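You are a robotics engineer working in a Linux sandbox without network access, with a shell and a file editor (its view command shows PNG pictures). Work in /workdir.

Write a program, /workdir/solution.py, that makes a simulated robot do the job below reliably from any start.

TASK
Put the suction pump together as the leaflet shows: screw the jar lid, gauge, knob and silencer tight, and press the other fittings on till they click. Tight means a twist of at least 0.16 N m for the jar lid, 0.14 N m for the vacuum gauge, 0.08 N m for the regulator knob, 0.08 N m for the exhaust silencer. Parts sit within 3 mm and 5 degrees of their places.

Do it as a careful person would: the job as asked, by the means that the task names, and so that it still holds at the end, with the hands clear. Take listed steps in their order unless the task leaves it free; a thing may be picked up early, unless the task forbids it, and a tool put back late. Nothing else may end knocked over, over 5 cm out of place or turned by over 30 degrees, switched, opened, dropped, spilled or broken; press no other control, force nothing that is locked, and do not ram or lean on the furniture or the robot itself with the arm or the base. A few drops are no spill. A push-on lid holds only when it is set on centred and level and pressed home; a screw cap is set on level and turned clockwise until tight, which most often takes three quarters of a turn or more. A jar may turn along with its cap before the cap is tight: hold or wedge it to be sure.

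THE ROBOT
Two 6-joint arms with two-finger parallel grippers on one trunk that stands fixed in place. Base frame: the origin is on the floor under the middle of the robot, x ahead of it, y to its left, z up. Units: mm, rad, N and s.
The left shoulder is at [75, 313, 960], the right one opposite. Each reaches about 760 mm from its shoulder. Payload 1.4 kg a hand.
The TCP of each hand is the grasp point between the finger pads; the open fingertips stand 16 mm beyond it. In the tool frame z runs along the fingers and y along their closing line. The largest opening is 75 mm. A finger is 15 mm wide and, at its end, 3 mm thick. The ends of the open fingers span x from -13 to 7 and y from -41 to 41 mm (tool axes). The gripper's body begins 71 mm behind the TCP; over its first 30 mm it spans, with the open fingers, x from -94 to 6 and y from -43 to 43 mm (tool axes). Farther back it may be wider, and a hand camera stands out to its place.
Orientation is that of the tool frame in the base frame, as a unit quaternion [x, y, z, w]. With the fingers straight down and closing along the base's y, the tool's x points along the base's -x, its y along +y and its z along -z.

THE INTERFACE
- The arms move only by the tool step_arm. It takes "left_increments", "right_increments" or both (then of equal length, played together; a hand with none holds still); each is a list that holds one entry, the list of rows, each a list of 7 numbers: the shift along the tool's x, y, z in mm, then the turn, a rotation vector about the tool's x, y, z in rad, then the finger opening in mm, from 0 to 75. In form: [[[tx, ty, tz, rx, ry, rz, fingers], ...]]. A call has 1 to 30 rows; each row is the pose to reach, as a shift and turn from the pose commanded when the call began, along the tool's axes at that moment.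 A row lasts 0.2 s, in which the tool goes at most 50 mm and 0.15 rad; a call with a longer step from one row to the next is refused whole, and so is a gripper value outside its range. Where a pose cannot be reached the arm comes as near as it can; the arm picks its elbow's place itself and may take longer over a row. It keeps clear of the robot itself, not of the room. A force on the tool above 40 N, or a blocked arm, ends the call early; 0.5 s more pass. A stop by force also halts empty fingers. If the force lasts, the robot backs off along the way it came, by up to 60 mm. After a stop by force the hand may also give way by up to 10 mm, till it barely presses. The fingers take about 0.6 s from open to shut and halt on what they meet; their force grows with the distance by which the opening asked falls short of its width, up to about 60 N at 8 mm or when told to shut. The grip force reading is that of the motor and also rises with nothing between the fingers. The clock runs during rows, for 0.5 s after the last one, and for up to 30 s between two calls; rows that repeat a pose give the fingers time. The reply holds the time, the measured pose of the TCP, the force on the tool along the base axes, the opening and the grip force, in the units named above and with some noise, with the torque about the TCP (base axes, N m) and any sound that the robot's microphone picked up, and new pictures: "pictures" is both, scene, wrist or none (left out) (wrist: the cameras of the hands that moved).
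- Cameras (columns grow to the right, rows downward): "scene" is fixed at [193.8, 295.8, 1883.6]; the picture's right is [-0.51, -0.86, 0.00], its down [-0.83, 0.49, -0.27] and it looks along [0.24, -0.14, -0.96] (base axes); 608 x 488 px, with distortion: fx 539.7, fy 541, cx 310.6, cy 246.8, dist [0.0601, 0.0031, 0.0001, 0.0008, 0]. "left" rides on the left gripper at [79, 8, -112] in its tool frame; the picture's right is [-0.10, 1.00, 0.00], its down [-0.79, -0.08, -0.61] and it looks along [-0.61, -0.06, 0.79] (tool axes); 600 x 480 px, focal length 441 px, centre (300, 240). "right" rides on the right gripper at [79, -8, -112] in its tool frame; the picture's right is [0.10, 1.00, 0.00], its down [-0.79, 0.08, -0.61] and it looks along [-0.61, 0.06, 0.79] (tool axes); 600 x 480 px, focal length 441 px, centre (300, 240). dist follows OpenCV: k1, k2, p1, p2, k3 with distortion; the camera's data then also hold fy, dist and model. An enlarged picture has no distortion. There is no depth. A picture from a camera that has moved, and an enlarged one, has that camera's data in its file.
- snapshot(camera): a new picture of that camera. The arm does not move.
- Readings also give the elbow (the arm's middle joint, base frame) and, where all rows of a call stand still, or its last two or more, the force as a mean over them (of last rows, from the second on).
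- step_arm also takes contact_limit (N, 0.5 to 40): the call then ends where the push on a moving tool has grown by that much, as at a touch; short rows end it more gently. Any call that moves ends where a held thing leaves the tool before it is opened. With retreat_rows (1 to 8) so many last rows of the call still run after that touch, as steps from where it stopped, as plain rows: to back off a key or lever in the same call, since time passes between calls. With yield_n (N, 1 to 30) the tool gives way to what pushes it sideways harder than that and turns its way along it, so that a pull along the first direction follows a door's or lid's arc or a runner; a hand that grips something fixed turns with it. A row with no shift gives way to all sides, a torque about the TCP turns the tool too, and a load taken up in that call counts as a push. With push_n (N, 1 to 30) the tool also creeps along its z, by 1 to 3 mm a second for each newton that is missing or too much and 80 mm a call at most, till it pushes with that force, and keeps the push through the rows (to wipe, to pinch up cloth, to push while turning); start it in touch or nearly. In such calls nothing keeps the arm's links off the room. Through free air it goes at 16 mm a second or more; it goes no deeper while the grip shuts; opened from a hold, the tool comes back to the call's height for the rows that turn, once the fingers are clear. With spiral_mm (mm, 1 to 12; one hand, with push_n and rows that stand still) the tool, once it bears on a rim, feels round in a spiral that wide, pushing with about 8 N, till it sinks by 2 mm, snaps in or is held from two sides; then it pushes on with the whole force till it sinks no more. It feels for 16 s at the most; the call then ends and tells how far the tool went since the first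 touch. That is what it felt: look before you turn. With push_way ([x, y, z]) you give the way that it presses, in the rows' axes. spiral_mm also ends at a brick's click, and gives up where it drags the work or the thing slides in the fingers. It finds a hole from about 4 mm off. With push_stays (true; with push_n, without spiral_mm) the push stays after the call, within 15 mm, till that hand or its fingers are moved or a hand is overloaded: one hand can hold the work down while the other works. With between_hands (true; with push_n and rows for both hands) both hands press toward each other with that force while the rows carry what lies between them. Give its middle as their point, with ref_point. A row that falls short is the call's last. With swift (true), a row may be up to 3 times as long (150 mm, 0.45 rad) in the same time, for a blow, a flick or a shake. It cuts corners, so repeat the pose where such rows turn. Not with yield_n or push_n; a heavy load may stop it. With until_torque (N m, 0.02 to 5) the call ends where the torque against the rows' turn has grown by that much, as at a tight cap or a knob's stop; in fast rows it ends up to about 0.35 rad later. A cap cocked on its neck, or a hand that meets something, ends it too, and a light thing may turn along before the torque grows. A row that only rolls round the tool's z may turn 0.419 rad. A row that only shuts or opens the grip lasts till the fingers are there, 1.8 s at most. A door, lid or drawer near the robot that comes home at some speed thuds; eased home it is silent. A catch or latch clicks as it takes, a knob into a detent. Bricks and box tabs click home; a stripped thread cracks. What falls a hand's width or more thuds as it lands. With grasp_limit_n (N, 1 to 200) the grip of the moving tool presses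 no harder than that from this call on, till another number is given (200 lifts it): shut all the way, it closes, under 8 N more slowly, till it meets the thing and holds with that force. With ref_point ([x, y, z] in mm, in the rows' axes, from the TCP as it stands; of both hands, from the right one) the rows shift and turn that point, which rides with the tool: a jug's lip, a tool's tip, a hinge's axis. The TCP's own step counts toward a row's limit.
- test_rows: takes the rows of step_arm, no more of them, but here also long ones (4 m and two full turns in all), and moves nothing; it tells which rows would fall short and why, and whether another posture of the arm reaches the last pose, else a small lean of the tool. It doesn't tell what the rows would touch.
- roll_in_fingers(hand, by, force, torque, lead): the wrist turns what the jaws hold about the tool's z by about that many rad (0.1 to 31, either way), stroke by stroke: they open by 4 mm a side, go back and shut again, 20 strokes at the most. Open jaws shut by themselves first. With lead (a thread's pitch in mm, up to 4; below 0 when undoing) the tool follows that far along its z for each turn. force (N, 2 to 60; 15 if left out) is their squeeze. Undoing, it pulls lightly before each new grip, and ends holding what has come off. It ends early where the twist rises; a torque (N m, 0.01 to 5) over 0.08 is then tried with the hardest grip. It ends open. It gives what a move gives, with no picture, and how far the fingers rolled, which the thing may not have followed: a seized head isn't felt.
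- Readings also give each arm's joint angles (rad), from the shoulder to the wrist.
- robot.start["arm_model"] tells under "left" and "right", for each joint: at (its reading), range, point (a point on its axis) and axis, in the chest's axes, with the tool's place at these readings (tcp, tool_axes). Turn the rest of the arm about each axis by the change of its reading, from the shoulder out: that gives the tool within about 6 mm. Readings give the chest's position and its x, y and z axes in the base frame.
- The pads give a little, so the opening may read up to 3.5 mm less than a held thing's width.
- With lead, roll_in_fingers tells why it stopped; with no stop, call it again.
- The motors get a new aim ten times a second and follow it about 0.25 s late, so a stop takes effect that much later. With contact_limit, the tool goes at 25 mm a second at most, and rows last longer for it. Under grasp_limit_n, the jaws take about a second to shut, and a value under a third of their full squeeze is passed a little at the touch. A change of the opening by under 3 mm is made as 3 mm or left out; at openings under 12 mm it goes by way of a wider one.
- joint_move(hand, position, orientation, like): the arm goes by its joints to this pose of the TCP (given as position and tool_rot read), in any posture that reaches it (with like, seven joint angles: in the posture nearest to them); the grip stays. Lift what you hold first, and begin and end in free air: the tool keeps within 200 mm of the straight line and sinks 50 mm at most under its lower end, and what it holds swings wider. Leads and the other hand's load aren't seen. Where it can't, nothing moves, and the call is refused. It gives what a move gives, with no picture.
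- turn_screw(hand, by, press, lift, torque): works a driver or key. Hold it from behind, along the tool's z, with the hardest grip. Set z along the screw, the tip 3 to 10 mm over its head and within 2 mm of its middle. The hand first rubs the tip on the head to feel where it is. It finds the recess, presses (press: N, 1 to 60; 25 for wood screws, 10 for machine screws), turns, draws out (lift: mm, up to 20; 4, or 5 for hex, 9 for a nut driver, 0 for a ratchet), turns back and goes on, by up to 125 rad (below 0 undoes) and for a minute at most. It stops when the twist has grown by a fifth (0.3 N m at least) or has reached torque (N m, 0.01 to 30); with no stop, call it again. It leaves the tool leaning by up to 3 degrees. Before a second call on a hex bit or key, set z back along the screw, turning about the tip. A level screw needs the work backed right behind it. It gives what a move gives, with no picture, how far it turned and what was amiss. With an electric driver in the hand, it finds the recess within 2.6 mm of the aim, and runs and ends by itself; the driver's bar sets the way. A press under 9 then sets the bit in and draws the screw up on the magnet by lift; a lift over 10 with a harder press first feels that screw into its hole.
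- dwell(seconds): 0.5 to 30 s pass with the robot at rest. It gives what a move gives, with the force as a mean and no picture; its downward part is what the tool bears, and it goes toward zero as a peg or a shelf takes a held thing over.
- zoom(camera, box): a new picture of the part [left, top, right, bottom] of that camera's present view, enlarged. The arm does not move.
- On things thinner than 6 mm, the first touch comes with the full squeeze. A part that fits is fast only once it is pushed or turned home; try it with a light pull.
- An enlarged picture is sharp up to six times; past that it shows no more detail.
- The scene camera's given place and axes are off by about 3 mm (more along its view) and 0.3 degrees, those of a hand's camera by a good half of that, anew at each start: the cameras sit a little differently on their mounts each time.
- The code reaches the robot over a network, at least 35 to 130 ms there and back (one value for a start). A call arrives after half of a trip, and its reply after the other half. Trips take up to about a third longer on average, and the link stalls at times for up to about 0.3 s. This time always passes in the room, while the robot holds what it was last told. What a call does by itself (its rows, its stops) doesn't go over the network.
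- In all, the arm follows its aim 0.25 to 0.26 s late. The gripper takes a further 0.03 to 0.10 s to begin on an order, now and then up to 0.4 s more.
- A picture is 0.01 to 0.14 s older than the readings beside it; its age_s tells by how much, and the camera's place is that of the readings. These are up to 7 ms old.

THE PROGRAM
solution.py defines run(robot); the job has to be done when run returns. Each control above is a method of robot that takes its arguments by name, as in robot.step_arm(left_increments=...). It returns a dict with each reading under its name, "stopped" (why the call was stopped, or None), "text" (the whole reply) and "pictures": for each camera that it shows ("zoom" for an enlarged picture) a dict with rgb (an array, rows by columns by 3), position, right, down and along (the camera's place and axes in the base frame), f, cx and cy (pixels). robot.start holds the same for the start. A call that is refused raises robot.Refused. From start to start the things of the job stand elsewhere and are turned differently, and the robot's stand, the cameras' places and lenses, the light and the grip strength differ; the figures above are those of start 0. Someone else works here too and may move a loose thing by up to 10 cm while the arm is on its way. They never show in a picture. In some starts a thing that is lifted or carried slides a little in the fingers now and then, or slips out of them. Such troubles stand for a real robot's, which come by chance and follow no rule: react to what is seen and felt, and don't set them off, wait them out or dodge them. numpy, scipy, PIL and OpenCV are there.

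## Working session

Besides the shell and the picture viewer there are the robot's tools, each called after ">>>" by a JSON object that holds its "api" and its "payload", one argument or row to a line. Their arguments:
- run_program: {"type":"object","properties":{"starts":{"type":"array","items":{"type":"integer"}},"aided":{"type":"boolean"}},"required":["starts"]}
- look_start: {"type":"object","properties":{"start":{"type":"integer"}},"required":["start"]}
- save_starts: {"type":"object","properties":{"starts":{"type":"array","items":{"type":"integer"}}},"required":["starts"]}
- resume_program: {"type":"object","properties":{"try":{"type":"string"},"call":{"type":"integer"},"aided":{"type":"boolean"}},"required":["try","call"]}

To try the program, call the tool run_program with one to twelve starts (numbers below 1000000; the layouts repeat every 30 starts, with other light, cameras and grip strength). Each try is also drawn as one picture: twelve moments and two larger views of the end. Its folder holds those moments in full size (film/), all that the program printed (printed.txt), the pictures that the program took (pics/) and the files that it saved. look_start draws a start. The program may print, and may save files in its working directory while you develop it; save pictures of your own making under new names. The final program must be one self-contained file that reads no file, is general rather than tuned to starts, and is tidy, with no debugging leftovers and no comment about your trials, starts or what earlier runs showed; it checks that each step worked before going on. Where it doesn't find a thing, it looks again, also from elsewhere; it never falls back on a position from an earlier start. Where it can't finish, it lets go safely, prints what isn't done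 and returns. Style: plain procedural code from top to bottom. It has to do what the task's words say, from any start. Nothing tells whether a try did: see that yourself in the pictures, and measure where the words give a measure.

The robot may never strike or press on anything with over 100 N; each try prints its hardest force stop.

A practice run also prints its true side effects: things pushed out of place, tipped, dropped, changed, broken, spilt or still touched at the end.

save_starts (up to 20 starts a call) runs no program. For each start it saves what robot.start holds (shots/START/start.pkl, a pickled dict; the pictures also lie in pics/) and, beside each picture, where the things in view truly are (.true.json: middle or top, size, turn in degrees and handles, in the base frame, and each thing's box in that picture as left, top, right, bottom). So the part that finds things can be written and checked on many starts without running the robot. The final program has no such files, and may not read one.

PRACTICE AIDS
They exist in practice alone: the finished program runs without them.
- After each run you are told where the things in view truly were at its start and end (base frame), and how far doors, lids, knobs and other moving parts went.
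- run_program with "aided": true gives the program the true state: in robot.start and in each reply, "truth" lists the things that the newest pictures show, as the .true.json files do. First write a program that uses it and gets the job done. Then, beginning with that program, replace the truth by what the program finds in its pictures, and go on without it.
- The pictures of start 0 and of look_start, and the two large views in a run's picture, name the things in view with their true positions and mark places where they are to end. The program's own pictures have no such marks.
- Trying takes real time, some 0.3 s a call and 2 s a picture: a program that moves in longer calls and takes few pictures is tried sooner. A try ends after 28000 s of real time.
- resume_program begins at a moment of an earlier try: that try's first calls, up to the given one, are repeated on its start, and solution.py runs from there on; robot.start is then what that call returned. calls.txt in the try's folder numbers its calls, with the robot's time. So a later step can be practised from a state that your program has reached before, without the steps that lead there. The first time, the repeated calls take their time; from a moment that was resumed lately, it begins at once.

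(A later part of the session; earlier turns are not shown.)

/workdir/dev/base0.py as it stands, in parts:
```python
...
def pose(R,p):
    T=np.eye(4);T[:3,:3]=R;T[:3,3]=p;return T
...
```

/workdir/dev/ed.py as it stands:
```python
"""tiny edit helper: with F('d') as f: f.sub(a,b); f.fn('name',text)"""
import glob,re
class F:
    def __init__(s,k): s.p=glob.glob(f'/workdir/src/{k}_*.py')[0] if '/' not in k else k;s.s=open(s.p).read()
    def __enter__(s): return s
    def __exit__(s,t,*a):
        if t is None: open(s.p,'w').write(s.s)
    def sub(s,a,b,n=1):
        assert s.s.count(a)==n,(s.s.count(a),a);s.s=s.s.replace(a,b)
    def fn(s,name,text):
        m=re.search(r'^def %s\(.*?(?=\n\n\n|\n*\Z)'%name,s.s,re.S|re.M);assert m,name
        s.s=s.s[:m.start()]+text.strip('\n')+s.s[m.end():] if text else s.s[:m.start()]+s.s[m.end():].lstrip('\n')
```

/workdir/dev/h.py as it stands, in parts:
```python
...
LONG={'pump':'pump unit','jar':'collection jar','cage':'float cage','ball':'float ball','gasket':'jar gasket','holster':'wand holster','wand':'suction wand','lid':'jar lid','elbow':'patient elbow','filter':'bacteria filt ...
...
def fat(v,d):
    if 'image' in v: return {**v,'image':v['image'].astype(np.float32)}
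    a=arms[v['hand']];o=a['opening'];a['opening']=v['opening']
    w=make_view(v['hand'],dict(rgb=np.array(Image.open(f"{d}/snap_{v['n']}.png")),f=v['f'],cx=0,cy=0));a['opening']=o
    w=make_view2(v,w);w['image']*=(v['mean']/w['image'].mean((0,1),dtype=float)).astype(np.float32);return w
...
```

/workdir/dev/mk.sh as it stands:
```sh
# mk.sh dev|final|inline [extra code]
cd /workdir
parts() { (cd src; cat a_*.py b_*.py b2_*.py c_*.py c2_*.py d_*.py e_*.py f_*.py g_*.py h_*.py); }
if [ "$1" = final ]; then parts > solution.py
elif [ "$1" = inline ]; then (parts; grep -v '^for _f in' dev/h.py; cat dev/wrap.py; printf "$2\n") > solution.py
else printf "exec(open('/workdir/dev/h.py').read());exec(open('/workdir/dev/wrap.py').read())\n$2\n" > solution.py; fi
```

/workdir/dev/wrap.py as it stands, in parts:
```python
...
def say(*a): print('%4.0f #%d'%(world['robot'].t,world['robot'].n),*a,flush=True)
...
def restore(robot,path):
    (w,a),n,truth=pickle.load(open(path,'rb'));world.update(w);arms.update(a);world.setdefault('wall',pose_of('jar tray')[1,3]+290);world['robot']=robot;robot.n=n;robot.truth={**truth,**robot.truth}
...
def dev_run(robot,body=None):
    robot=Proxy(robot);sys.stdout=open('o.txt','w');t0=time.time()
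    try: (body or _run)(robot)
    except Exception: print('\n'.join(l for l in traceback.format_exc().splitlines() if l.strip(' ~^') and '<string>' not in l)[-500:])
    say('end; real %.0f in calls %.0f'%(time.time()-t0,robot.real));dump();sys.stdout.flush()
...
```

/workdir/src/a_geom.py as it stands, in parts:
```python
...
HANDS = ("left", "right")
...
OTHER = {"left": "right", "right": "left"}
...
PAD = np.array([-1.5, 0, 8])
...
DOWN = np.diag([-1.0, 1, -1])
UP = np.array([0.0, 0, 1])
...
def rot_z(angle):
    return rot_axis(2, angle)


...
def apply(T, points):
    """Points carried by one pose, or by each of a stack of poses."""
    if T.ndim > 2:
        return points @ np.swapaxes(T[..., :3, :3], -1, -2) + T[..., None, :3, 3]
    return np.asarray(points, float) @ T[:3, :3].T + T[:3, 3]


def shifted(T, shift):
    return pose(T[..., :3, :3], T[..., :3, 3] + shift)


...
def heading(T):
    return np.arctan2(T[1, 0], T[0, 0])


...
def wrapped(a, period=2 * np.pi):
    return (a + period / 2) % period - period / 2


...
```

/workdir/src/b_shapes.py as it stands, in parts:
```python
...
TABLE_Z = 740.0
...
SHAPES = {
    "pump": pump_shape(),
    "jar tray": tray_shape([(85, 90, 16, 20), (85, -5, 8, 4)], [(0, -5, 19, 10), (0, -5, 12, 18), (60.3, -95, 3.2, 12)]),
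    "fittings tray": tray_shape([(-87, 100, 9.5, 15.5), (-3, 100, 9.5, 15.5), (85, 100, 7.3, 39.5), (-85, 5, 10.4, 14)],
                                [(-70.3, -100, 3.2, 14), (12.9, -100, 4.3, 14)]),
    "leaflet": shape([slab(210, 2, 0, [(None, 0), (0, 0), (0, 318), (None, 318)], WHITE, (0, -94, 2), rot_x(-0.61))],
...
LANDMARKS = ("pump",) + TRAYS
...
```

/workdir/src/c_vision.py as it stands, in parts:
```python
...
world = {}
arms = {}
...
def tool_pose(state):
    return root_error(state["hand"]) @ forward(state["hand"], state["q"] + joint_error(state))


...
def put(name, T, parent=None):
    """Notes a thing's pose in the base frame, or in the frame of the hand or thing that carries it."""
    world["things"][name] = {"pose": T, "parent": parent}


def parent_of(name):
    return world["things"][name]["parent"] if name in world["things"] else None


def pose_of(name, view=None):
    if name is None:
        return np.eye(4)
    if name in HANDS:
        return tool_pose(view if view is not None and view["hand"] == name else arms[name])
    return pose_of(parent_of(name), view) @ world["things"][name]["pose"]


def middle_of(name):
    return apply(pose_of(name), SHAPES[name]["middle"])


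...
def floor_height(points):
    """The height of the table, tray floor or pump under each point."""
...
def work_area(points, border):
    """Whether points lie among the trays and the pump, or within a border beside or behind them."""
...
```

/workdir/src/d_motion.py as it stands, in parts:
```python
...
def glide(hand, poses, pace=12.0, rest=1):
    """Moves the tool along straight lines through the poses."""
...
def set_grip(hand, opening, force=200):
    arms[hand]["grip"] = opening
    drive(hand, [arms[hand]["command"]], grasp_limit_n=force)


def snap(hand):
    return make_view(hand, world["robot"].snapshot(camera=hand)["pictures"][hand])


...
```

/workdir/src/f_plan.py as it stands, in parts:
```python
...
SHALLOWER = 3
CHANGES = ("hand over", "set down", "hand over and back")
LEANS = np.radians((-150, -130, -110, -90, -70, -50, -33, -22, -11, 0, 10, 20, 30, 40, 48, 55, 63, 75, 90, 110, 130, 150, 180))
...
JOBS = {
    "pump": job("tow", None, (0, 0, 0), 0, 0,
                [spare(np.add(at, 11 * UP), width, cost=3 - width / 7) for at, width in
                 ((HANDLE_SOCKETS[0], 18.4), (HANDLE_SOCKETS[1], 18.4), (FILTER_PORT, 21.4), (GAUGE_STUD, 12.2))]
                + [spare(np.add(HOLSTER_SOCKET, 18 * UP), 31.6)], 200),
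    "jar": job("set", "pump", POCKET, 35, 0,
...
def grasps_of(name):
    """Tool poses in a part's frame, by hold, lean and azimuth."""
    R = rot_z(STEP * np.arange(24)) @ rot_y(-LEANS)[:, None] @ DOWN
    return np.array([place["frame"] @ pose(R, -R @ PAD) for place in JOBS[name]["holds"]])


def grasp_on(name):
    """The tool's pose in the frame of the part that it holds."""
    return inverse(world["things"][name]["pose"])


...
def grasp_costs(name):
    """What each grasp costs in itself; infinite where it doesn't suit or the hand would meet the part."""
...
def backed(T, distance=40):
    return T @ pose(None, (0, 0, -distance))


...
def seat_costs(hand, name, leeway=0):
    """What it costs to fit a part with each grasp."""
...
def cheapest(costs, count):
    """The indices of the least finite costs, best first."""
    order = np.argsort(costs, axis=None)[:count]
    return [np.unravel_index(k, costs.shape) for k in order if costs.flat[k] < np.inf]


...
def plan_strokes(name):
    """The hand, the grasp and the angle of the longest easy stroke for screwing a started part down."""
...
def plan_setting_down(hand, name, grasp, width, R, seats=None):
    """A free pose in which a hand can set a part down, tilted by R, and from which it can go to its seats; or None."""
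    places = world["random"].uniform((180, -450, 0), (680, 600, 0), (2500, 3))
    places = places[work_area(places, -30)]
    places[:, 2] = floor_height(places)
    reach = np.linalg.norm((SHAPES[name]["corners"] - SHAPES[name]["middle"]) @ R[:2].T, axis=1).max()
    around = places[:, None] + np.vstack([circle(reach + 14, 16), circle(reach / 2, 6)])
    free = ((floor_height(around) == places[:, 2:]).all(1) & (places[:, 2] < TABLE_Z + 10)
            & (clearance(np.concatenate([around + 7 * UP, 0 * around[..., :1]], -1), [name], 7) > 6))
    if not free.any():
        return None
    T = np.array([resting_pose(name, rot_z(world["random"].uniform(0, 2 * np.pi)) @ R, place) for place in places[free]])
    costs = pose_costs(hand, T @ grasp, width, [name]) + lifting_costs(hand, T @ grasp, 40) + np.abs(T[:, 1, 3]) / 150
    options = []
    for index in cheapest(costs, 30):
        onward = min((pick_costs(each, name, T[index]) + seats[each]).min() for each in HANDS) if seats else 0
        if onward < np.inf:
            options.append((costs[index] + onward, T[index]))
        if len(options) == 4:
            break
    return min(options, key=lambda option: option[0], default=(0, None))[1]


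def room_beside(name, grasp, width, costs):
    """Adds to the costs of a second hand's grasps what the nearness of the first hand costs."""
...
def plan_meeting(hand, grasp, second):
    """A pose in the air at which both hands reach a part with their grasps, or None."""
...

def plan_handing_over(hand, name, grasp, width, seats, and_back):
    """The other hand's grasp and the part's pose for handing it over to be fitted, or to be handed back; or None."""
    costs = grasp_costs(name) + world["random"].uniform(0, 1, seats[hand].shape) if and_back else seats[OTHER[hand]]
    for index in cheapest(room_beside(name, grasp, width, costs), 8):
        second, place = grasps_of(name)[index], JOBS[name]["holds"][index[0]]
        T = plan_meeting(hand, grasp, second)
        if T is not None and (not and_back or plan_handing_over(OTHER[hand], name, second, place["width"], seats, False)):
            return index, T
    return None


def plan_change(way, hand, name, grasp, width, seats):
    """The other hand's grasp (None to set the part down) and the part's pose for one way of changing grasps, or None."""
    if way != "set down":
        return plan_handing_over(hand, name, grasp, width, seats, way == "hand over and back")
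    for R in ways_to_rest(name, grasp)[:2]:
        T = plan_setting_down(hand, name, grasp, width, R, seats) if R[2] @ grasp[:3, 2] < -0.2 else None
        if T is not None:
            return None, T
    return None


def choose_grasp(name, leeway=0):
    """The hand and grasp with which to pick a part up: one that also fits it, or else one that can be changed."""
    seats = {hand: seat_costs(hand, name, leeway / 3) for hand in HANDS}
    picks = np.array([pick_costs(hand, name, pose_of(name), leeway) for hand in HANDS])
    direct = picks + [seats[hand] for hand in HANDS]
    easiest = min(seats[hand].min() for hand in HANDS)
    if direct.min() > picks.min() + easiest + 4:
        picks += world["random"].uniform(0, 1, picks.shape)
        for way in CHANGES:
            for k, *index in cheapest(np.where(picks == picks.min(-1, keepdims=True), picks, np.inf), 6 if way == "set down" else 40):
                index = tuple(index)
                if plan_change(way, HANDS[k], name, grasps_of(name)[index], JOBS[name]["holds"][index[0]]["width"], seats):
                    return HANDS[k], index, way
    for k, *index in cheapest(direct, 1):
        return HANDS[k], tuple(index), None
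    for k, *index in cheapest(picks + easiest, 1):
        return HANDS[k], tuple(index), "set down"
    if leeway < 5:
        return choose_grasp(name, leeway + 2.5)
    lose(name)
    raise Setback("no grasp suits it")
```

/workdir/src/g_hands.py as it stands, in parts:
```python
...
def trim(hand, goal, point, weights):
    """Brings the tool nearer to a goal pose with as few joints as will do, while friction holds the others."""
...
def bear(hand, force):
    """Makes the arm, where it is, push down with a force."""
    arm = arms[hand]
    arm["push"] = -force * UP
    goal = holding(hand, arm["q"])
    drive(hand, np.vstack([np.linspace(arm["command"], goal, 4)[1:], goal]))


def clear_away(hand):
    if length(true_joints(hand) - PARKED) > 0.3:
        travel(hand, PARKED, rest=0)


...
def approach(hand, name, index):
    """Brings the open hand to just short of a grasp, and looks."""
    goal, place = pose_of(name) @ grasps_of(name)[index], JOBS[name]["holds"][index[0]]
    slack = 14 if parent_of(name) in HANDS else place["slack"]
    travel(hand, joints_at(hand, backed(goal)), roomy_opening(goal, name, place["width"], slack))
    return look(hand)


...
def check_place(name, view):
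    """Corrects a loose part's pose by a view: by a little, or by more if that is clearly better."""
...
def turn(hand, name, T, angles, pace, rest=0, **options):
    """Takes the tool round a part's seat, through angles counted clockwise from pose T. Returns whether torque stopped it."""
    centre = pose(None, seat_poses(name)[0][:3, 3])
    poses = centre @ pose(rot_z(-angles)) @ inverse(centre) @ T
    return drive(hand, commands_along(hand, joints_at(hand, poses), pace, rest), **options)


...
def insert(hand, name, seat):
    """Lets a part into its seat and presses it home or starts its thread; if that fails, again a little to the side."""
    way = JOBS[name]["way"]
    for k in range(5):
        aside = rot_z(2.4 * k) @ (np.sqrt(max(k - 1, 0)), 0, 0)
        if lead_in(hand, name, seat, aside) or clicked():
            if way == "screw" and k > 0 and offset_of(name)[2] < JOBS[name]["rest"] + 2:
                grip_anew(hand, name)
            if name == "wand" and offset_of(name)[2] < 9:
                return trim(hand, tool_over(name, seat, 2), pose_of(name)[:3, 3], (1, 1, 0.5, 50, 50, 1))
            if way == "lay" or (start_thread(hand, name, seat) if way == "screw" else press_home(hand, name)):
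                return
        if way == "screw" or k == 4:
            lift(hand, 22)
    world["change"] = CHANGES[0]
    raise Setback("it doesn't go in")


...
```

```bash
cd /workdir; export OMP_NUM_THREADS=1 OPENBLAS_NUM_THREADS=1; cat > /tmp/e.py <<'E'
exec(open('/workdir/dev/ed.py').read())
with F('f') as f:
    f.sub('CHANGES = ("hand over", "set down", "hand over and back")','# The ways of changing the grasp on a part, best first, with how often it passes from hand to hand.\nCHANGES = {"hand over": 1, "set down": 0, "hand over twice": 2, "hand over thrice": 3}')
    f.fn('plan_handing_over','''
def plan_handing_over(hand, name, grasp, width, seats, passes):
    """The other hand's grasp and the part's pose for the first of the passes after which it can be fitted; or None."""
    costs = seats[OTHER[hand]] if passes == 1 else grasp_costs(name) + world["random"].uniform(0, 1, seats[hand].shape)
    if seats[OTHER[hand] if passes % 2 else hand].min() == np.inf:
        return None
    for index in cheapest(room_beside(name, grasp, width, costs), 8 if passes < 3 else 4):
        second, place = grasps_of(name)[index], JOBS[name]["holds"][index[0]]
        if passes == 1 or plan_handing_over(OTHER[hand], name, second, place["width"], seats, passes - 1):
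            T = plan_meeting(hand, grasp, second)
            if T is not None:
                return index, T
    return None
''')
    f.sub('''    if way != "set down":
        return plan_handing_over(hand, name, grasp, width, seats, way == "hand over and back")''','''    if CHANGES[way]:
        return plan_handing_over(hand, name, grasp, width, seats, CHANGES[way])''')
    f.sub('6 if way == "set down" else 40','40 if CHANGES[way] else 6')
with F('g') as f:
    f.sub('world["change"] = CHANGES[0]','world["change"] = "hand over"')
E
python /tmp/e.py; cat > /tmp/t.py <<'E'
exec(open('/workdir/dev/h.py').read())
(w,a),_,truth=pickle.load(open('/workdir/runs/043_start65/cp_679.pkl','rb'));world.update(w);arms.update(a)
for k in range(4):
    t=time.time();r=choose_grasp('handle');print(r,time.time()-t)
seats={h:seat_costs(h,'handle') for h in HANDS}
print({h:seats[h].min() for h in HANDS}, middle_of('pump'), np.degrees(heading(pose_of('pump'))))
E
python /tmp/t.py
```

```text
('right', (np.int64(1), np.int64(12), np.int64(0)), 'hand over thrice') 3.113994598388672
('right', (np.int64(1), np.int64(8), np.int64(14)), 'hand over thrice') 2.8999297618865967
('right', (np.int64(2), np.int64(8), np.int64(13)), 'hand over thrice') 2.8559682369232178
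('right', (np.int64(2), np.int64(11), np.int64(0)), 'hand over thrice') 2.715009927749634
{'left': np.float64(1.1361346641651653), 'right': np.float64(inf)} [514.1   48.86 801.98] 18.244676090817816
```

```bash
cd /workdir; export OMP_NUM_THREADS=1 OPENBLAS_NUM_THREADS=1; cat > /tmp/e.py <<'E'
exec(open('/workdir/dev/ed.py').read())
with F('f') as f:
    f.sub('''    free = ((floor_height(around) == places[:, 2:]).all(1) & (places[:, 2] < TABLE_Z + 10)
''','''    free = (((floor_height(around) == places[:, 2:]) & work_area(around, 0)).all(1) & (places[:, 2] < TABLE_Z + 10)
''')
    f.sub('''    options = []
    for index in cheapest(costs, 30):''','''    costs += (~work_area(places[free, None] - np.outer((60, 80, 100), (1, 0, 0)), 0)).sum(1)
    options = []
    for index in cheapest(costs, 30):''')
E
python /tmp/e.py; cat > /tmp/t.py <<'E'
exec(open('/workdir/dev/h.py').read())
(w,a),_,truth=pickle.load(open('/workdir/runs/043_start65/cp_689.pkl','rb'));world.update(w);arms.update(a)
g=grasp_on('handle')
for k in range(4):
    t=time.time();T=plan_setting_down('right','handle',g,16,DOWN@g[:3,:3].T);print(apply(T,SHAPES['handle']['middle']),time.time()-t)
for n in LANDMARKS: print(n,apply(pose_of(n),SHAPES[n]['corners']).min(0),apply(pose_of(n),SHAPES[n]['corners']).max(0))
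E
python /tmp/t.py; cat dev/ey.py; python dev/ey.py 043; grep -n '"elbow"' -A8 src/b_shapes.py | head -60
```

```text
[ 437.05 -198.5   795.48] 0.051216840744018555
[ 432.84 -210.92  795.48] 0.04887747764587402
[ 434.88 -199.31  795.48] 0.04893970489501953
[ 427.04 -211.92  795.48] 0.0527496337890625
pump [365.6  -63.21 744.67] [661.84 157.36 859.19]
jar tray [287.59 213.38 739.75] [596.53 483.91 763.79]
fittings tray [ 285.32 -379.15  740.06] [ 598.96 -103.02  783.59]
"""elbow yaw error budget per run"""
exec(open('/workdir/dev/h.py').read())
for d in sorted(sum([glob.glob(f'/workdir/runs/{a}*/looks.pkl') for a in sys.argv[1:]],[])):
    L=pickle.load(open(d,'rb'));o={}
    for k,(v,b,(w,a),n,tr) in L.items():
        world.clear();world.update(w);arms.update(a)
        e=lambda n:round(float(np.degrees(wrapped(heading(pose_of(n))-heading(pose_of('pump'))-np.radians(tr[LONG[n]]['yaw']-tr['pump unit']['yaw'])))),1)
        if n=='elbow' and parent_of('elbow') in HANDS: o.update(lid=e('lid'),held=e('elbow'),n=k)
        if 'elbow' in w['fitted']: o.update(final=(tr[LONG['elbow']]['yaw']-tr[LONG['lid']]['yaw']+180)%360-180,tilt=tr[LONG['elbow']]['tilt'])
    print(d.split('/')[3],o)
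043_start60 {'lid': 0.6, 'held': -0.8, 'n': 482, 'final': 1.0, 'tilt': 0}
043_start61 {'lid': 0.6, 'held': -3.8, 'n': 438, 'final': 5.0, 'tilt': 0}
043_start62 {'lid': -0.4, 'held': -0.3, 'n': 425, 'final': 1.0, 'tilt': 0}
043_start63 {'lid': -1.0, 'held': 7.1, 'n': 486, 'final': -8.0, 'tilt': 0}
043_start64 {'lid': 1.5, 'held': -0.8, 'n': 504, 'final': 2.0, 'tilt': 0}
043_start65 {'lid': -0.8, 'held': -0.8, 'n': 563, 'final': 0.0, 'tilt': 0}
043_start66 {'lid': -0.8, 'held': 2.2, 'n': 488, 'final': -3.0, 'tilt': 0}
043_start67 {'lid': 1.3, 'held': -1.2, 'n': 422, 'final': 1.0, 'tilt': 0}
043_start68 {'lid': -1.2, 'held': -0.2, 'n': 399, 'final': -1.0, 'tilt': 0}
043_start69 {'lid': -0.6, 'held': -0.0, 'n': 823, 'final': 0.0, 'tilt': 0}
155:    "elbow": shape([lathe([(0, 14), (4.2, 14), (4.2, 2.5), (6.3, 0), (7, 0), (7, 23.5), (5.3, 26), (0, 26)], YELLOW),
156-                    lathe([(4.5, 4), (4.5, 12), (3, 20), (0, 20)], YELLOW, (0, 0, 19.7), rot_x(np.pi / 2))],
157-                   [drum(7, 0, 26), block(4.5, 10, 14.5, 23.5, 0, -10)]),
158-    "filter": shape([lathe([(0, 0), (4.7, 0), (5.9, 1.8), (5.9, 12), (22, 16.5), (22, 19.5), (22, 23.7), (22, 26.5), (7, 32),
159-                            (5.4, 32), (5.4, 44), (4.2, 46), (0, 46)], [WHITE] * 5 + [GREEN] + [WHITE] * 6)],
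160-                    [drum(5.9, 0, 46), drum(14, 14, 29.5), drum(22, 16.5, 26.5)]),
161-    "holster": shape([lathe([(0, 0), (10.5, 0), (11.9, 1.5), (11.9, 85), (10.4, 85), (8.6, 82.5), (8.6, 4), (0, 4)],
162-                            [GREY] * 6 + [BLACK])], [drum(12, 0, 85)]),
163-    "pipe": pipe_shape(),
--
170:PARTS = ("jar", "cage", "ball", "gasket", "lid", "silencer", "knob", "gauge", "elbow", "filter", "holster", "pipe", "wand",
171-         "handle")
172-
173-
174-def kind(colours, fold, proof, leans=()):
175-    """A thing's telling colours, its symmetry about its axis (0 if round), how much outline proves it, and how it may lie."""
176-    rests = [np.eye(3)] + [rot_about(np.radians((*lean, 0))) for lean in leans]
177-    return {"colours": np.atleast_1d(colours), "period": 2 * np.pi / fold if fold else 0, "rests": rests, "proof": proof}
178-
--
192:    "elbow": kind(YELLOW, 1, 0.3, ((18, 88), (18, -88), (180, 0))),
193-    "filter": kind(WHITE, 0, 0.27, ((45, 0), (132, 0))),
194-    "holster": kind(GREY, 0, 0.36, ((90, 0),)),
195-    "pipe": kind(SKY, 1, 0.32, ((96, 0), (-96, 0))),
196-    "wand": kind(PURPLE, 0, 0.3, ((90, 0),)),
197-    "handle": kind(SLATE, 2, 0.32, ((88, 0), (180, 0))),
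198-}
199-
200-# Sections of a finger from root to tip: place along the tool's z, front and back along its x, inner and outer face.
```

```bash
cd /workdir; export OMP_NUM_THREADS=1 OPENBLAS_NUM_THREADS=1; cat dev/lk.py; for s in 63 61 66; do awk '/== elbow/{f=1} /== filter/{f=0} f' runs/043_start$s/o.txt | cut -c1-160; echo; done
```

```text
"""lk.py RUN i j k: draw looks (call numbers); suffix c = crop round the current part"""
exec(open('/workdir/dev/h.py').read())
D=glob.glob(f'/workdir/runs/{sys.argv[1]}*')[0];L=pickle.load(open(D+'/looks.pkl','rb'));ims=[]
ids=sys.argv[2:]
for i in ids:
    v,b,(w,a),n,tr=L[int(i.rstrip('cr'))];world.clear();world.update(w);arms.update(a);v=fat(v,D)
    ims.append(crop(v,n,400,list(w['things']),1.8) if i[-1]=='c' else crop(v,n,400,[],1.8) if i[-1]=='r' else drawn(v,scale=1 if len(ids)<3 else 0.7))
if os.path.exists('/workdir/v/a.png'): os.remove('/workdir/v/a.png')
show(grid(ims,3))
 997 #463 == elbow None
 997 #463 grasp left 0 0 5 set down
1004 #465 look l pump 0.42/66 d[-1  0  0] tilt 0/0 e2
1006 #466 trim [0.6 0.7 0.9] -> [0.6 0.7 0.9] 0.2deg 0
1008 #467 took 13.4 0.62/80 d[-1  2  0] tilt 0/0
1010 #468 lifted 46 45
1010 #468 == elbow left
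1021 #471 look l pump 0.83/96 held 0.26/30 d[-1  0  0] tilt 0/1 e3
1028 #475 == elbow None
1028 #475 grasp left 0 30 18 None
1037 #478 look l pump 0.51/180 d[-1  0  0] tilt 0/0 e5
1041 #480 trim [ 2.4  2.6 -0.4] -> [ 0.5  0.7 -0.7] 0.2deg 1
1043 #481 took 13.4 0.47/81 d[0 1 0] tilt 0/0
1045 #482 lifted 45 45
1045 #482 == elbow left
1050 #484 look l pump 0.69/117 held 0.10/32 d[ 2 -1 -2] tilt 0/1 e2
1052 #486 look l pump 0.73/170 held 0.11/21 d[ 2 -1 -2] tilt 0/1 e3
1054 #487 trim [ 0.1  0.8 -0.4] -> [ 0.   0.5 -0.7] 0.4deg 1
1056 #488 lead_in True [ 0.8 -0.6  7.5] F [0. 0. 2.]
1059 #490 bear 7 [ 0.3 -0.6  7.1] 0.3deg F [-0.  0.  2.]
1060 #491 bear 14 [-1.4 -0.   1.9] 0.4deg F [ 2.  0. 11.]
1062 #492 bear 20 [-2.9  0.6 -0.7] 0.9deg F [-1. -1. 16.]
1063 #493 TEXT heard: snap
1063 #493 bear 25 [-5.5  0.9 -7.2] 1.7deg F [ 0. -1. 21.]
1065 #494 bear 0 [ 0.3 -0.2 -2.5] 0.5deg F [-2. -0.  1.]
1068 #496 == elbow lid
1068 #497 look l pump 0.71/163 d[1 0 0] tilt 0/1 e3
   seat elbow 0.73  d[1 0 0] tilt 0/1

 888 #403 == elbow None
 888 #403 grasp left 0 0 7 set down
elbow: no free way for the right arm
 931 #411 == elbow None
 931 #411 grasp left 0 0 5 set down
 945 #414 look l pump 0.49/102 d[0 0 0] tilt 0/0 e2
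 948 #416 trim [2.2 0.7 0.5] -> [ 1.4 -0.2  0.2] 0.2deg 1
 951 #417 took 13.5 0.61/83 d[-1  1  0] tilt 0/0
 953 #418 lifted 45 45
 953 #418 == elbow left
 965 #421 look l pump 0.78/69 held 0.25/32 d[ 1 -1  1] tilt 1/0 e3
 972 #425 == elbow None
 972 #425 grasp right 2 40 0 None
 988 #429 look r pump 0.40/387 d[1 0 0] tilt 0/0 e4
 993 #432 trim [-1.6 -0.1 -1.8] -> [ 0.1 -0.8 -1.1] 1.2deg 2
 995 #433 took 26.3 0.51/101 d[0 0 0] tilt 0/0
 997 #434 lifted 46 45
 997 #434 == elbow right
1002 #436 look r pump 0.84/58 held 0.26/124 d[0 2 0] tilt 0/0 e4
1005 #438 look r pump 0.85/70 held 0.29/115 d[ 1  2 -1] tilt 1/1 e3
1008 #440 trim [-2.   1.7 -2.5] -> [-0.4  0.4 -0.1] 0.7deg 2
1010 #441 lead_in True [ 2.  -0.5  8.5] F [1. 0. 3.]
1013 #443 bear 7 [ 1.4 -0.9  6. ] 0.5deg F [2. 1. 6.]
1014 #444 bear 14 [-1.1 -2.7  1. ] 0.5deg F [ 2.  1. 11.]
1016 #445 bear 20 [-1.6 -3.3 -3. ] 0.8deg F [-0.  1. 16.]
1017 #446 TEXT heard: snap
1017 #446 bear 25 [ -3.8  -4.5 -11.5] 1.8deg F [ 1.  0. 21.]
1019 #447 bear 0 [ 1.4 -1.  -1.4] 0.4deg F [-1. -0.  4.]
1022 #449 == elbow lid
1022 #450 look r pump 0.70/119 d[0 0 0] tilt 0/0 e5
   seat elbow 0.75  d[0 0 0] tilt 0/0

 923 #434 == elbow None
 923 #434 grasp right 5 63 15 hand over
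 938 #438 look r pump 0.00/0 d[-1 -3  0] tilt 0/0 e3
 946 #443 trim [ 1.6 -4.2 -8.1] -> [ 0.4 -3.4 -8.5] 1.5deg 4
 948 #444 took 7.7 0.58/91 d[2 1 1] tilt 0/0
 950 #445 lifted 47 45
 950 #445 == elbow right
 965 #448 look r pump 0.00/0 held 0.71/89 d[1 0 3] tilt 7/9 e7
 974 #452 == elbow None
 974 #452 grasp right 0 20 6 set down
 984 #455 look r pump 0.53/38 d[4 1 0] tilt 0/0 e5
 986 #456 trim [-0.5  0.9 -0.8] -> [-0.5  0.9 -0.8] 0.3deg 0
 988 #457 took 13.3 0.31/78 d[ 2 -1  0] tilt 0/0
 990 #458 lifted 44 45
 990 #458 == elbow right
 996 #460 look r pump 0.63/130 held 0.18/55 d[ 4 -1  0] tilt 0/1 e3
1003 #464 == elbow None
1003 #464 grasp right 0 -11 5 set down
1008 #466 look r pump 0.76/47 d[1 0 0] tilt 0/0 e2
1012 #468 trim [ 1.2 -3.   0.2] -> [-0.3  0.2 -0.5] 0.2deg 1
1014 #469 took 13.6 0.52/78 d[-1  0  0] tilt 0/0
1016 #470 lifted 44 45
1016 #470 == elbow right
1022 #472 look r pump 0.58/64 held 0.68/50 d[ 3 -1  0] tilt 0/0 e2
1029 #476 == elbow None
1029 #476 grasp left 0 40 17 None
1044 #480 look l pump 0.00/0 d[ 0 -1  0] tilt 0/0 e4
1048 #482 trim [ 3.4  2.3 -1.3] -> [ 0.8  0.5 -1.7] 0.7deg 1
1050 #483 took 13.6 0.47/81 d[0 1 0] tilt 0/0
1052 #484 lifted 46 45
1052 #484 == elbow left
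1055 #486 look l pump 0.00/0 held 0.21/92 d[-1  0 -1] tilt 0/1 e3
1058 #488 look l pump 0.65/15 held 0.23/89 d[ 0  0 -1] tilt 1/1 e4
1060 #490 trim [-1.6 -2.1 -3.4] -> [ 0.4 -0.3 -0.8] 0.8deg 2
1062 #491 lead_in True [0.5 0.6 8.7] F [-0.  0.  2.]
1064 #493 bear 7 [-0.7  1.7  6.3] 0.3deg F [-0. -0.  4.]
1066 #494 bear 14 [-2.3  3.6  0.9] 0.7deg F [ 3. -2. 12.]
1067 #495 bear 20 [-5.   4.5 -4.2] 1.4deg F [ 2. -2. 18.]
1068 #496 TEXT heard: snap
1068 #496 bear 25 [-6.6  5.3 -9.8] 2.0deg F [ 2. -1. 23.]
1070 #497 bear 0 [-0.7  1.7 -2.5] 0.3deg F [1. 1. 4.]
1074 #499 == elbow lid
1074 #500 look l pump 0.72/64 d[ 0 -1  0] tilt 0/0 e4
   seat elbow 0.73  d[ 0 -1  0] tilt 0/0
```

```bash
cd /workdir; export OMP_NUM_THREADS=1 OPENBLAS_NUM_THREADS=1; python dev/lk.py 043_start63 478c 484c 486r 486c 497c 497r; cp v/a.png v/b.png; python dev/lk.py 043_start61 429c 436c 438r 438c 450c 450r
```

```text
(no output)
```

View /workdir/v/b.png

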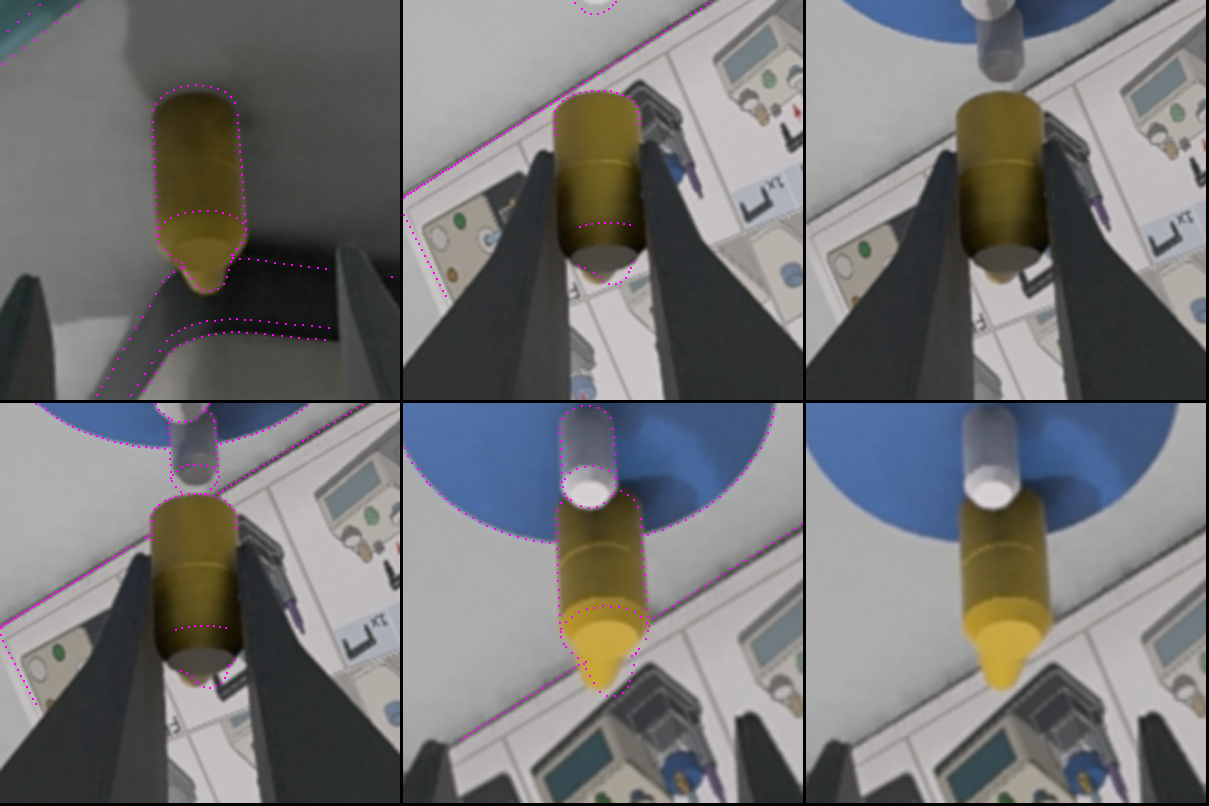

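View /workdir/v/a.png

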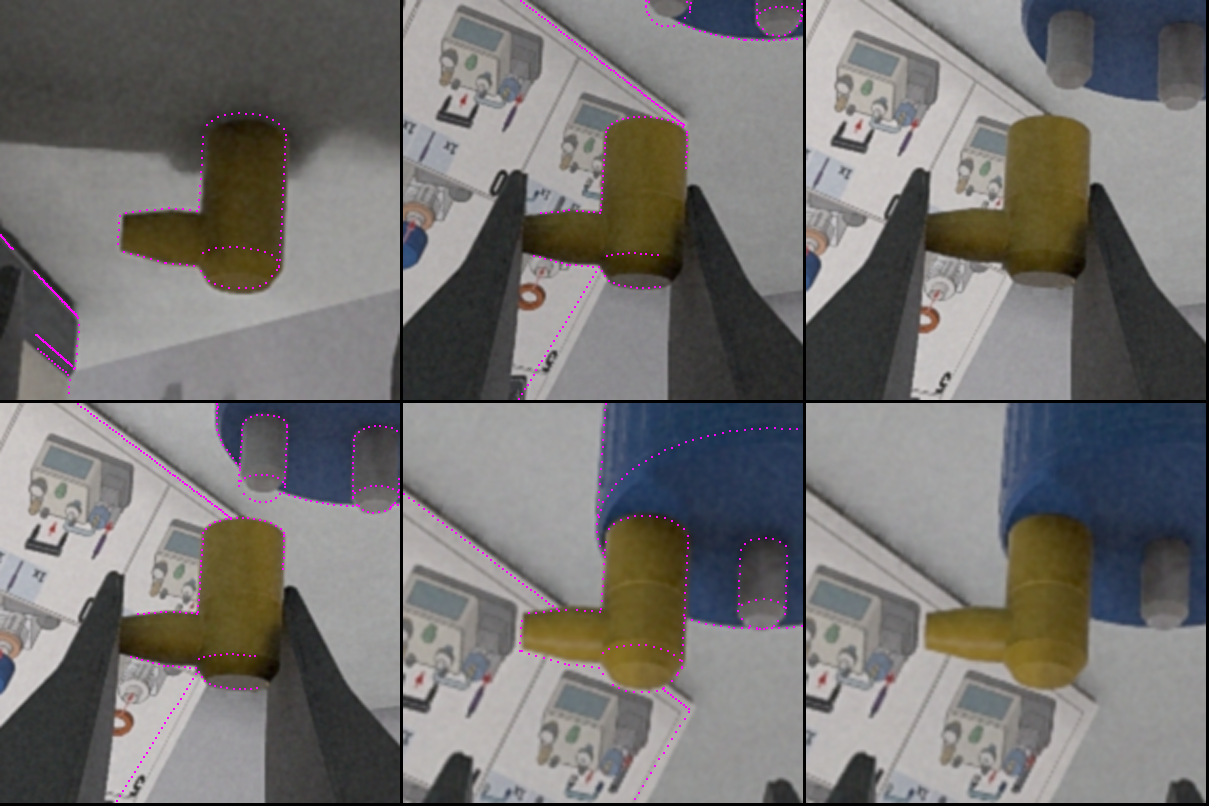

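```bash
cd /workdir; export OMP_NUM_THREADS=1 OPENBLAS_NUM_THREADS=1; cat > dev/ey2.py <<'E'
"""elbow yaw error by stage"""
exec(open('/workdir/dev/h.py').read())
for d in sorted(sum([glob.glob(f'/workdir/runs/{a}*/looks.pkl') for a in sys.argv[1:]],[])):
    L=pickle.load(open(d,'rb'));o=[]
    for k,(v,b,aft,n,tr) in L.items():
        if n!='elbow': continue
        r=[]
        for w,a in (b,aft):
            world.clear();world.update(w);arms.update(a)
            if n not in w['things']: continue
            r.append(round(float(np.degrees(wrapped(heading(pose_of(n))-heading(pose_of('pump'))-np.radians(tr[LONG[n]]['yaw']-tr['pump unit']['yaw'])))),1))
        if not r: continue
        p=parent_of(n)
        if p is None:
            vv=fat(v,os.path.dirname(d));world['random']=np.random.default_rng(0)
            try: check_place(n,vv)
            except Setback: pass
            r.append(round(float(np.degrees(wrapped(heading(pose_of(n))-heading(pose_of('pump'))-np.radians(tr[LONG[n]]['yaw']-tr['pump unit']['yaw'])))),1))
        o.append(f"{k}{'P' if p is None else 'H%d'%arms[p]['opening'] if p in HANDS else 'S'}{r[-2:]}")
    print(d.split('/')[3][4:],*o)
E
python dev/ey2.py 04
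```

```text
start49
start49
start49
start60 471P[1.1, -0.2] 480H26[-0.3, -0.4] 482H26[-0.6, -0.8] 496S[-0.4, -0.4]
start61 414P[0.7, 1.1] 421H13[1.4, 0.9] 429P[1.0, -4.2] 436H26[-3.6, -4.5] 438H26[-3.8, -3.8] 450S[-4.4, -4.4]
start62 417P[0.2, -0.5] 423H26[-0.2, -0.3] 425H26[-0.4, -0.3] 437S[-0.4, -0.4]
start63 465P[1.1, 1.4] 471H13[2.9, 1.8] 478P[1.6, -0.3] 484H13[7.2, 7.4] 486H13[7.1, 7.1] 497S[7.0, 7.0]
start64 497P[0.2, -0.9] 502H26[-0.5, -0.5] 504H26[-0.7, -0.8] 517S[-0.5, -0.5]
start65 554P[-0.1, -0.6] 561H26[-0.7, -0.7] 563H26[-0.6, -0.8] 575S[-0.8, -0.8]
start66 438P[1.3, -0.6] 448H7[-14.1, -6.2] 455P[5.4, 6.6] 460H13[8.8, 9.8] 466P[10.1, 1.3] 472H13[0.8, 0.4] 480P[0.3, 0.4] 486H13[1.6, 1.4] 488H13[1.4, 2.2] 500S[2.2, 2.2]
start67 403P[0.1, 0.4] 408H13[1.0, 1.5] 414P[0.3, -0.1] 420H13[-1.5, -1.3] 422H13[-1.6, -1.2] 433S[-0.7, -0.7]
start68 389P[-1.1, -0.3] 397H13[0.1, -0.0] 399H13[-0.2, -0.2] 409S[-0.2, -0.2]
start69 794P[0.7, 0.1] 799H13[0.9, 0.4] 806P[0.6, 0.3] 816P[0.2, 0.4] 821H13[-0.3, 1.7] 823H13[1.5, -0.0] 837S[-0.6, -0.6]
```

```bash
cd /workdir; ls runs/043_start63/cp_49*; cat > /tmp/extra.py <<'E'
def _body(robot):
    restore(robot,'/workdir/runs/043_start63/cp_497.pkl');NOW[0]='elbow';name='elbow'
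    def yw(tag):
        snap(hand);tr=robot.truth;say(tag,'elbow',tr[LONG['elbow']]['yaw'],tr[LONG['elbow']]['centre'],'lid',tr[LONG['lid']]['yaw'],'pump',tr['pump unit']['yaw'],'tool %.1f'%np.degrees(heading(tool_pose(arms[hand]))),robot.last[hand+'_moment'],arms[hand]['force'])
    hand,index,angle=plan_strokes(name)
    clear_away(OTHER[hand]);approach(hand,name,index);yw('before')
    T=pose_of(name)@grasps_of(name)[index]
    glide(hand,[backed(T,30),T]);set_grip(hand,0,30);yw('gripped')
    for a in (-0.14,-0.28,0,0.14):
        turn(hand,name,T,np.array([a]),8,rest=2);yw('turned %.2f'%a)
    set_grip(hand,34);yw('open');set_grip(hand,0)
    T=tool_pose(arms[hand])
    for h in (8,16,24,32):
        glide(hand,[shifted(T,h*UP)],5);yw('lift %d'%h)
run=lambda robot:dev_run(robot,_body)
E
bash dev/mk.sh dev "exec(open('/tmp/extra.py').read())"
```

```text
runs/043_start63/cp_496.pkl
runs/043_start63/cp_497.pkl
```

>>> {"api": "resume_program", "payload": {
  "try": "043_start63",
  "call": 497,
  "aided": true
}}

```text
start 63: the program ran to its end; ended at 1096 s after 25 calls; force stops 0; side effects: su elbow is still touched; picture: runs/044_start63/film.png
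truly, at the start (base frame, mm): pump unit middle [513.0, 153.0, 799.0], turned -150.0 degrees; collection jar middle [520.0, 437.0, 794.0], turned -99.0 degrees; float cage middle [641.0, 378.0, 764.0], turned 146.0 degrees; float ball middle [441.0, 360.0, 753.0], turned -87.0 degrees; jar gasket middle [436.0, 444.0, 756.0], turned -87.0 degrees; wand holster middle [624.0, 527.0, 783.0], turned 62.0 degrees; suction wand middle [584.0, -230.0, 813.0], turned -87.0 degrees; jar lid middle [426.0, 524.0, 764.0], turned -87.0 degrees; patient elbow middle [343.0, 379.0, 757.0], turned -87.0 degrees; bacteria filter middle [576.0, -104.0, 767.0], turned -139.0 degrees; link pipe middle [390.0, -260.0, 752.0], turned 2.0 degrees; vacuum gauge middle [483.0, -135.0, 759.0], turned -123.0 degrees; regulator knob middle [348.0, -207.0, 758.0], turned 94.0 degrees; exhaust silencer middle [419.0, -73.0, 756.0], turned 55.0 degrees; carrying handle middle [507.0, -228.0, 752.0], turned 166.0 degrees; fittings tray middle [479.0, -150.0, 762.0], turned -87.0 degrees
truly, at the end (base frame, mm): pump unit middle [463.0, 177.0, 799.0], turned -147.0 degrees; collection jar middle [536.0, 225.0, 838.0], turned -57.0 degrees; wand holster middle [624.0, 527.0, 783.0], turned 62.0 degrees; suction wand middle [584.0, -230.0, 813.0], turned -87.0 degrees; jar lid middle [535.0, 225.0, 898.0], turned 47.0 degrees; patient elbow middle [554.0, 207.0, 917.0], turned 39.0 degrees; bacteria filter middle [576.0, -104.0, 767.0], turned -139.0 degrees; link pipe middle [390.0, -260.0, 752.0], turned 2.0 degrees; vacuum gauge middle [355.0, 156.0, 858.0], turned -75.0 degrees; regulator knob middle [404.0, 198.0, 857.0], turned 143.0 degrees; exhaust silencer middle [386.0, 97.0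, 863.0], turned -66.0 degrees; carrying handle middle [507.0, -228.0, 752.0], turned 166.0 degrees; suction pump leaflet middle [811.0, 78.0, 873.0], turned -93.0 degrees; jar tray middle [441.0, 445.0, 752.0], turned -87.0 degrees; fittings tray middle [479.0, -150.0, 762.0], turned -87.0 degrees
```

```bash
cd /workdir; cut -c1-220 runs/044_start63/o.txt
```

```text
1068 #497 strokes left 30 30
1070 #499 look l pump 0.57/115 d[1 0 0] tilt 0/1 e4
1070 #500 before elbow 40.0 [555.0, 207.0, 889.0] lid 48.0 pump -147.0 tool 152.2 [0.02, 0.06, -0.05] [ 4.9 -1.1  1.2]
1075 #503 gripped elbow 46.0 [557.0, 207.0, 889.0] lid 49.0 pump -147.0 tool 152.3 [0.02, -0.02, -0.01] [-3.01  0.67  0.01]
1078 #504 turn False 353/-8 Mz -0.09 grip 25.2
1078 #505 turned -0.14 elbow 53.0 [557.0, 208.0, 889.0] lid 49.0 pump -147.0 tool 159.5 [0.02, 0.08, -0.09] [ 4.2 -0.8  0.8]
1080 #506 turn False 345/-16 Mz -0.14 grip 26.0
1080 #507 turned -0.28 elbow 61.0 [557.0, 209.0, 889.0] lid 49.0 pump -147.0 tool 167.5 [0.03, 0.04, -0.14] [4.5 0.6 0.8]
1084 #508 turn False 359/0 Mz 0.12 grip 25.8
1084 #509 turned 0.00 elbow 46.0 [556.0, 207.0, 889.0] lid 46.0 pump -147.0 tool 152.7 [0.04, -0.02, 0.12] [-4.5  1.   0. ]
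1087 #510 turn False 8/8 Mz 0.1 grip 26.1
1087 #511 turned 0.14 elbow 38.0 [555.0, 206.0, 889.0] lid 46.0 pump -147.0 tool 144.4 [0.0, -0.06, 0.1] [-5.  -0.4 -0.9]
1088 #513 open elbow 38.0 [555.0, 206.0, 889.0] lid 46.0 pump -147.0 tool 143.9 [0.03, -0.07, 0.04] [-4.68 -0.09 -0.9 ]
1090 #516 lift 8 elbow 39.0 [555.0, 206.0, 895.0] lid 47.0 pump -147.0 tool 143.8 [-0.05, -0.05, 0.02] [-0.6  0.  -2.9]
1092 #518 lift 16 elbow 39.0 [555.0, 206.0, 900.0] lid 47.0 pump -147.0 tool 143.9 [-0.01, -0.1, 0.0] [ 1.3 -0.9 -2.6]
1094 #520 lift 24 elbow 39.0 [554.0, 207.0, 907.0] lid 47.0 pump -147.0 tool 143.8 [-0.06, -0.06, 0.02] [ 0.9  0.6 -2.6]
1096 #522 lift 32 elbow 39.0 [554.0, 207.0, 917.0] lid 47.0 pump -147.0 tool 143.8 [0.01, -0.02, -0.01] [ 2.9 -0.5 -1.9]
1096 #522 end; real 68 in calls 67
```

```bash
cd /workdir; cat > /tmp/extra.py <<'E'
def _body(robot):
    restore(robot,'/workdir/runs/043_start63/cp_497.pkl');NOW[0]='elbow';name='elbow'
    def yw(tag):
        snap(hand);tr=robot.truth;say(tag,'elbow',tr[LONG['elbow']]['yaw'],tr[LONG['elbow']]['centre'],'lid',tr[LONG['lid']]['yaw'],tr[LONG['lid']]['centre'],'tool %.1f'%np.degrees(heading(tool_pose(arms[hand]))),robot.last[hand+'_moment'],arms[hand]['force'])
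    put(name,world['things'][name]['pose']@pose(rot_z(np.radians(-8))),'lid')
    hand,index,angle=plan_strokes(name);print(index);index=(index[0],index[1],6 if index[2]<12 else 18)
    clear_away(OTHER[hand]);approach(hand,name,index);yw('before')
    T=pose_of(name)@grasps_of(name)[index]
    glide(hand,[backed(T,30),T]);trim(hand,T,apply(T,PAD),(1,1,1,20,20,20));set_grip(hand,0,30);yw('gripped')
    T=tool_pose(arms[hand])
    for h in (8,16,0):
        glide(hand,[shifted(T,h*UP)],5);yw('lift %d'%h)
    for a in (-0.05,-0.1,-0.14):
        turn(hand,name,T,np.array([a]),8,rest=2);yw('turned %.2f'%a)
    T=tool_pose(arms[hand])
    for h in (8,16,0):
        glide(hand,[shifted(T,h*UP)],5);yw('lift %d'%h)
    for f in (7,14,20,25,0):
        bear(hand,f);yw('bear')
run=lambda robot:dev_run(robot,_body)
E
```

```text
(no output)
```

>>> {"api": "resume_program", "payload": {
  "try": "043_start63",
  "call": 497,
  "aided": true
}}

```text
start 63: the program ran to its end; ended at 1100 s after 35 calls; force stops 0; side effects: su elbow is still touched; picture: runs/045_start63/film.png
truly, at the start (base frame, mm): pump unit middle [513.0, 153.0, 799.0], turned -150.0 degrees; collection jar middle [520.0, 437.0, 794.0], turned -99.0 degrees; float cage middle [641.0, 378.0, 764.0], turned 146.0 degrees; float ball middle [441.0, 360.0, 753.0], turned -87.0 degrees; jar gasket middle [436.0, 444.0, 756.0], turned -87.0 degrees; wand holster middle [624.0, 527.0, 783.0], turned 62.0 degrees; suction wand middle [584.0, -230.0, 813.0], turned -87.0 degrees; jar lid middle [426.0, 524.0, 764.0], turned -87.0 degrees; patient elbow middle [343.0, 379.0, 757.0], turned -87.0 degrees; bacteria filter middle [576.0, -104.0, 767.0], turned -139.0 degrees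; link pipe middle [390.0, -260.0, 752.0], turned 2.0 degrees; vacuum gauge middle [483.0, -135.0, 759.0], turned -123.0 degrees; regulator knob middle [348.0, -207.0, 758.0], turned 94.0 degrees; exhaust silencer middle [419.0, -73.0, 756.0], turned 55.0 degrees; carrying handle middle [507.0, -228.0, 752.0], turned 166.0 degrees; fittings tray middle [479.0, -150.0, 762.0], turned -87.0 degrees
truly, at the end (base frame, mm): pump unit middle [463.0, 177.0, 799.0], turned -147.0 degrees; collection jar middle [536.0, 225.0, 810.0], turned -56.0 degrees; wand holster middle [624.0, 527.0, 783.0], turned 62.0 degrees; suction wand middle [584.0, -230.0, 813.0], turned -87.0 degrees; jar lid middle [536.0, 225.0, 870.0], turned 48.0 degrees; patient elbow middle [556.0, 207.0, 889.0], turned 47.0 degrees; bacteria filter middle [576.0, -104.0, 767.0], turned -139.0 degrees; link pipe middle [390.0, -260.0, 752.0], turned 2.0 degrees; vacuum gauge middle [355.0, 156.0, 858.0], turned -75.0 degrees; regulator knob middle [404.0, 198.0, 857.0], turned 143.0 degrees; exhaust silencer middle [386.0, 97.0, 863.0], turned -66.0 degrees; carrying handle middle [507.0, -228.0, 752.0], turned 166.0 degrees; jar tray middle [441.0, 445.0, 752.0], turned -87.0 degrees; suction pump leaflet middle [811.0, 78.0, 873.0], turned -93.0 degrees; fittings tray middle [479.0, -150.0, 762.0], turned -87.0 degrees
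```

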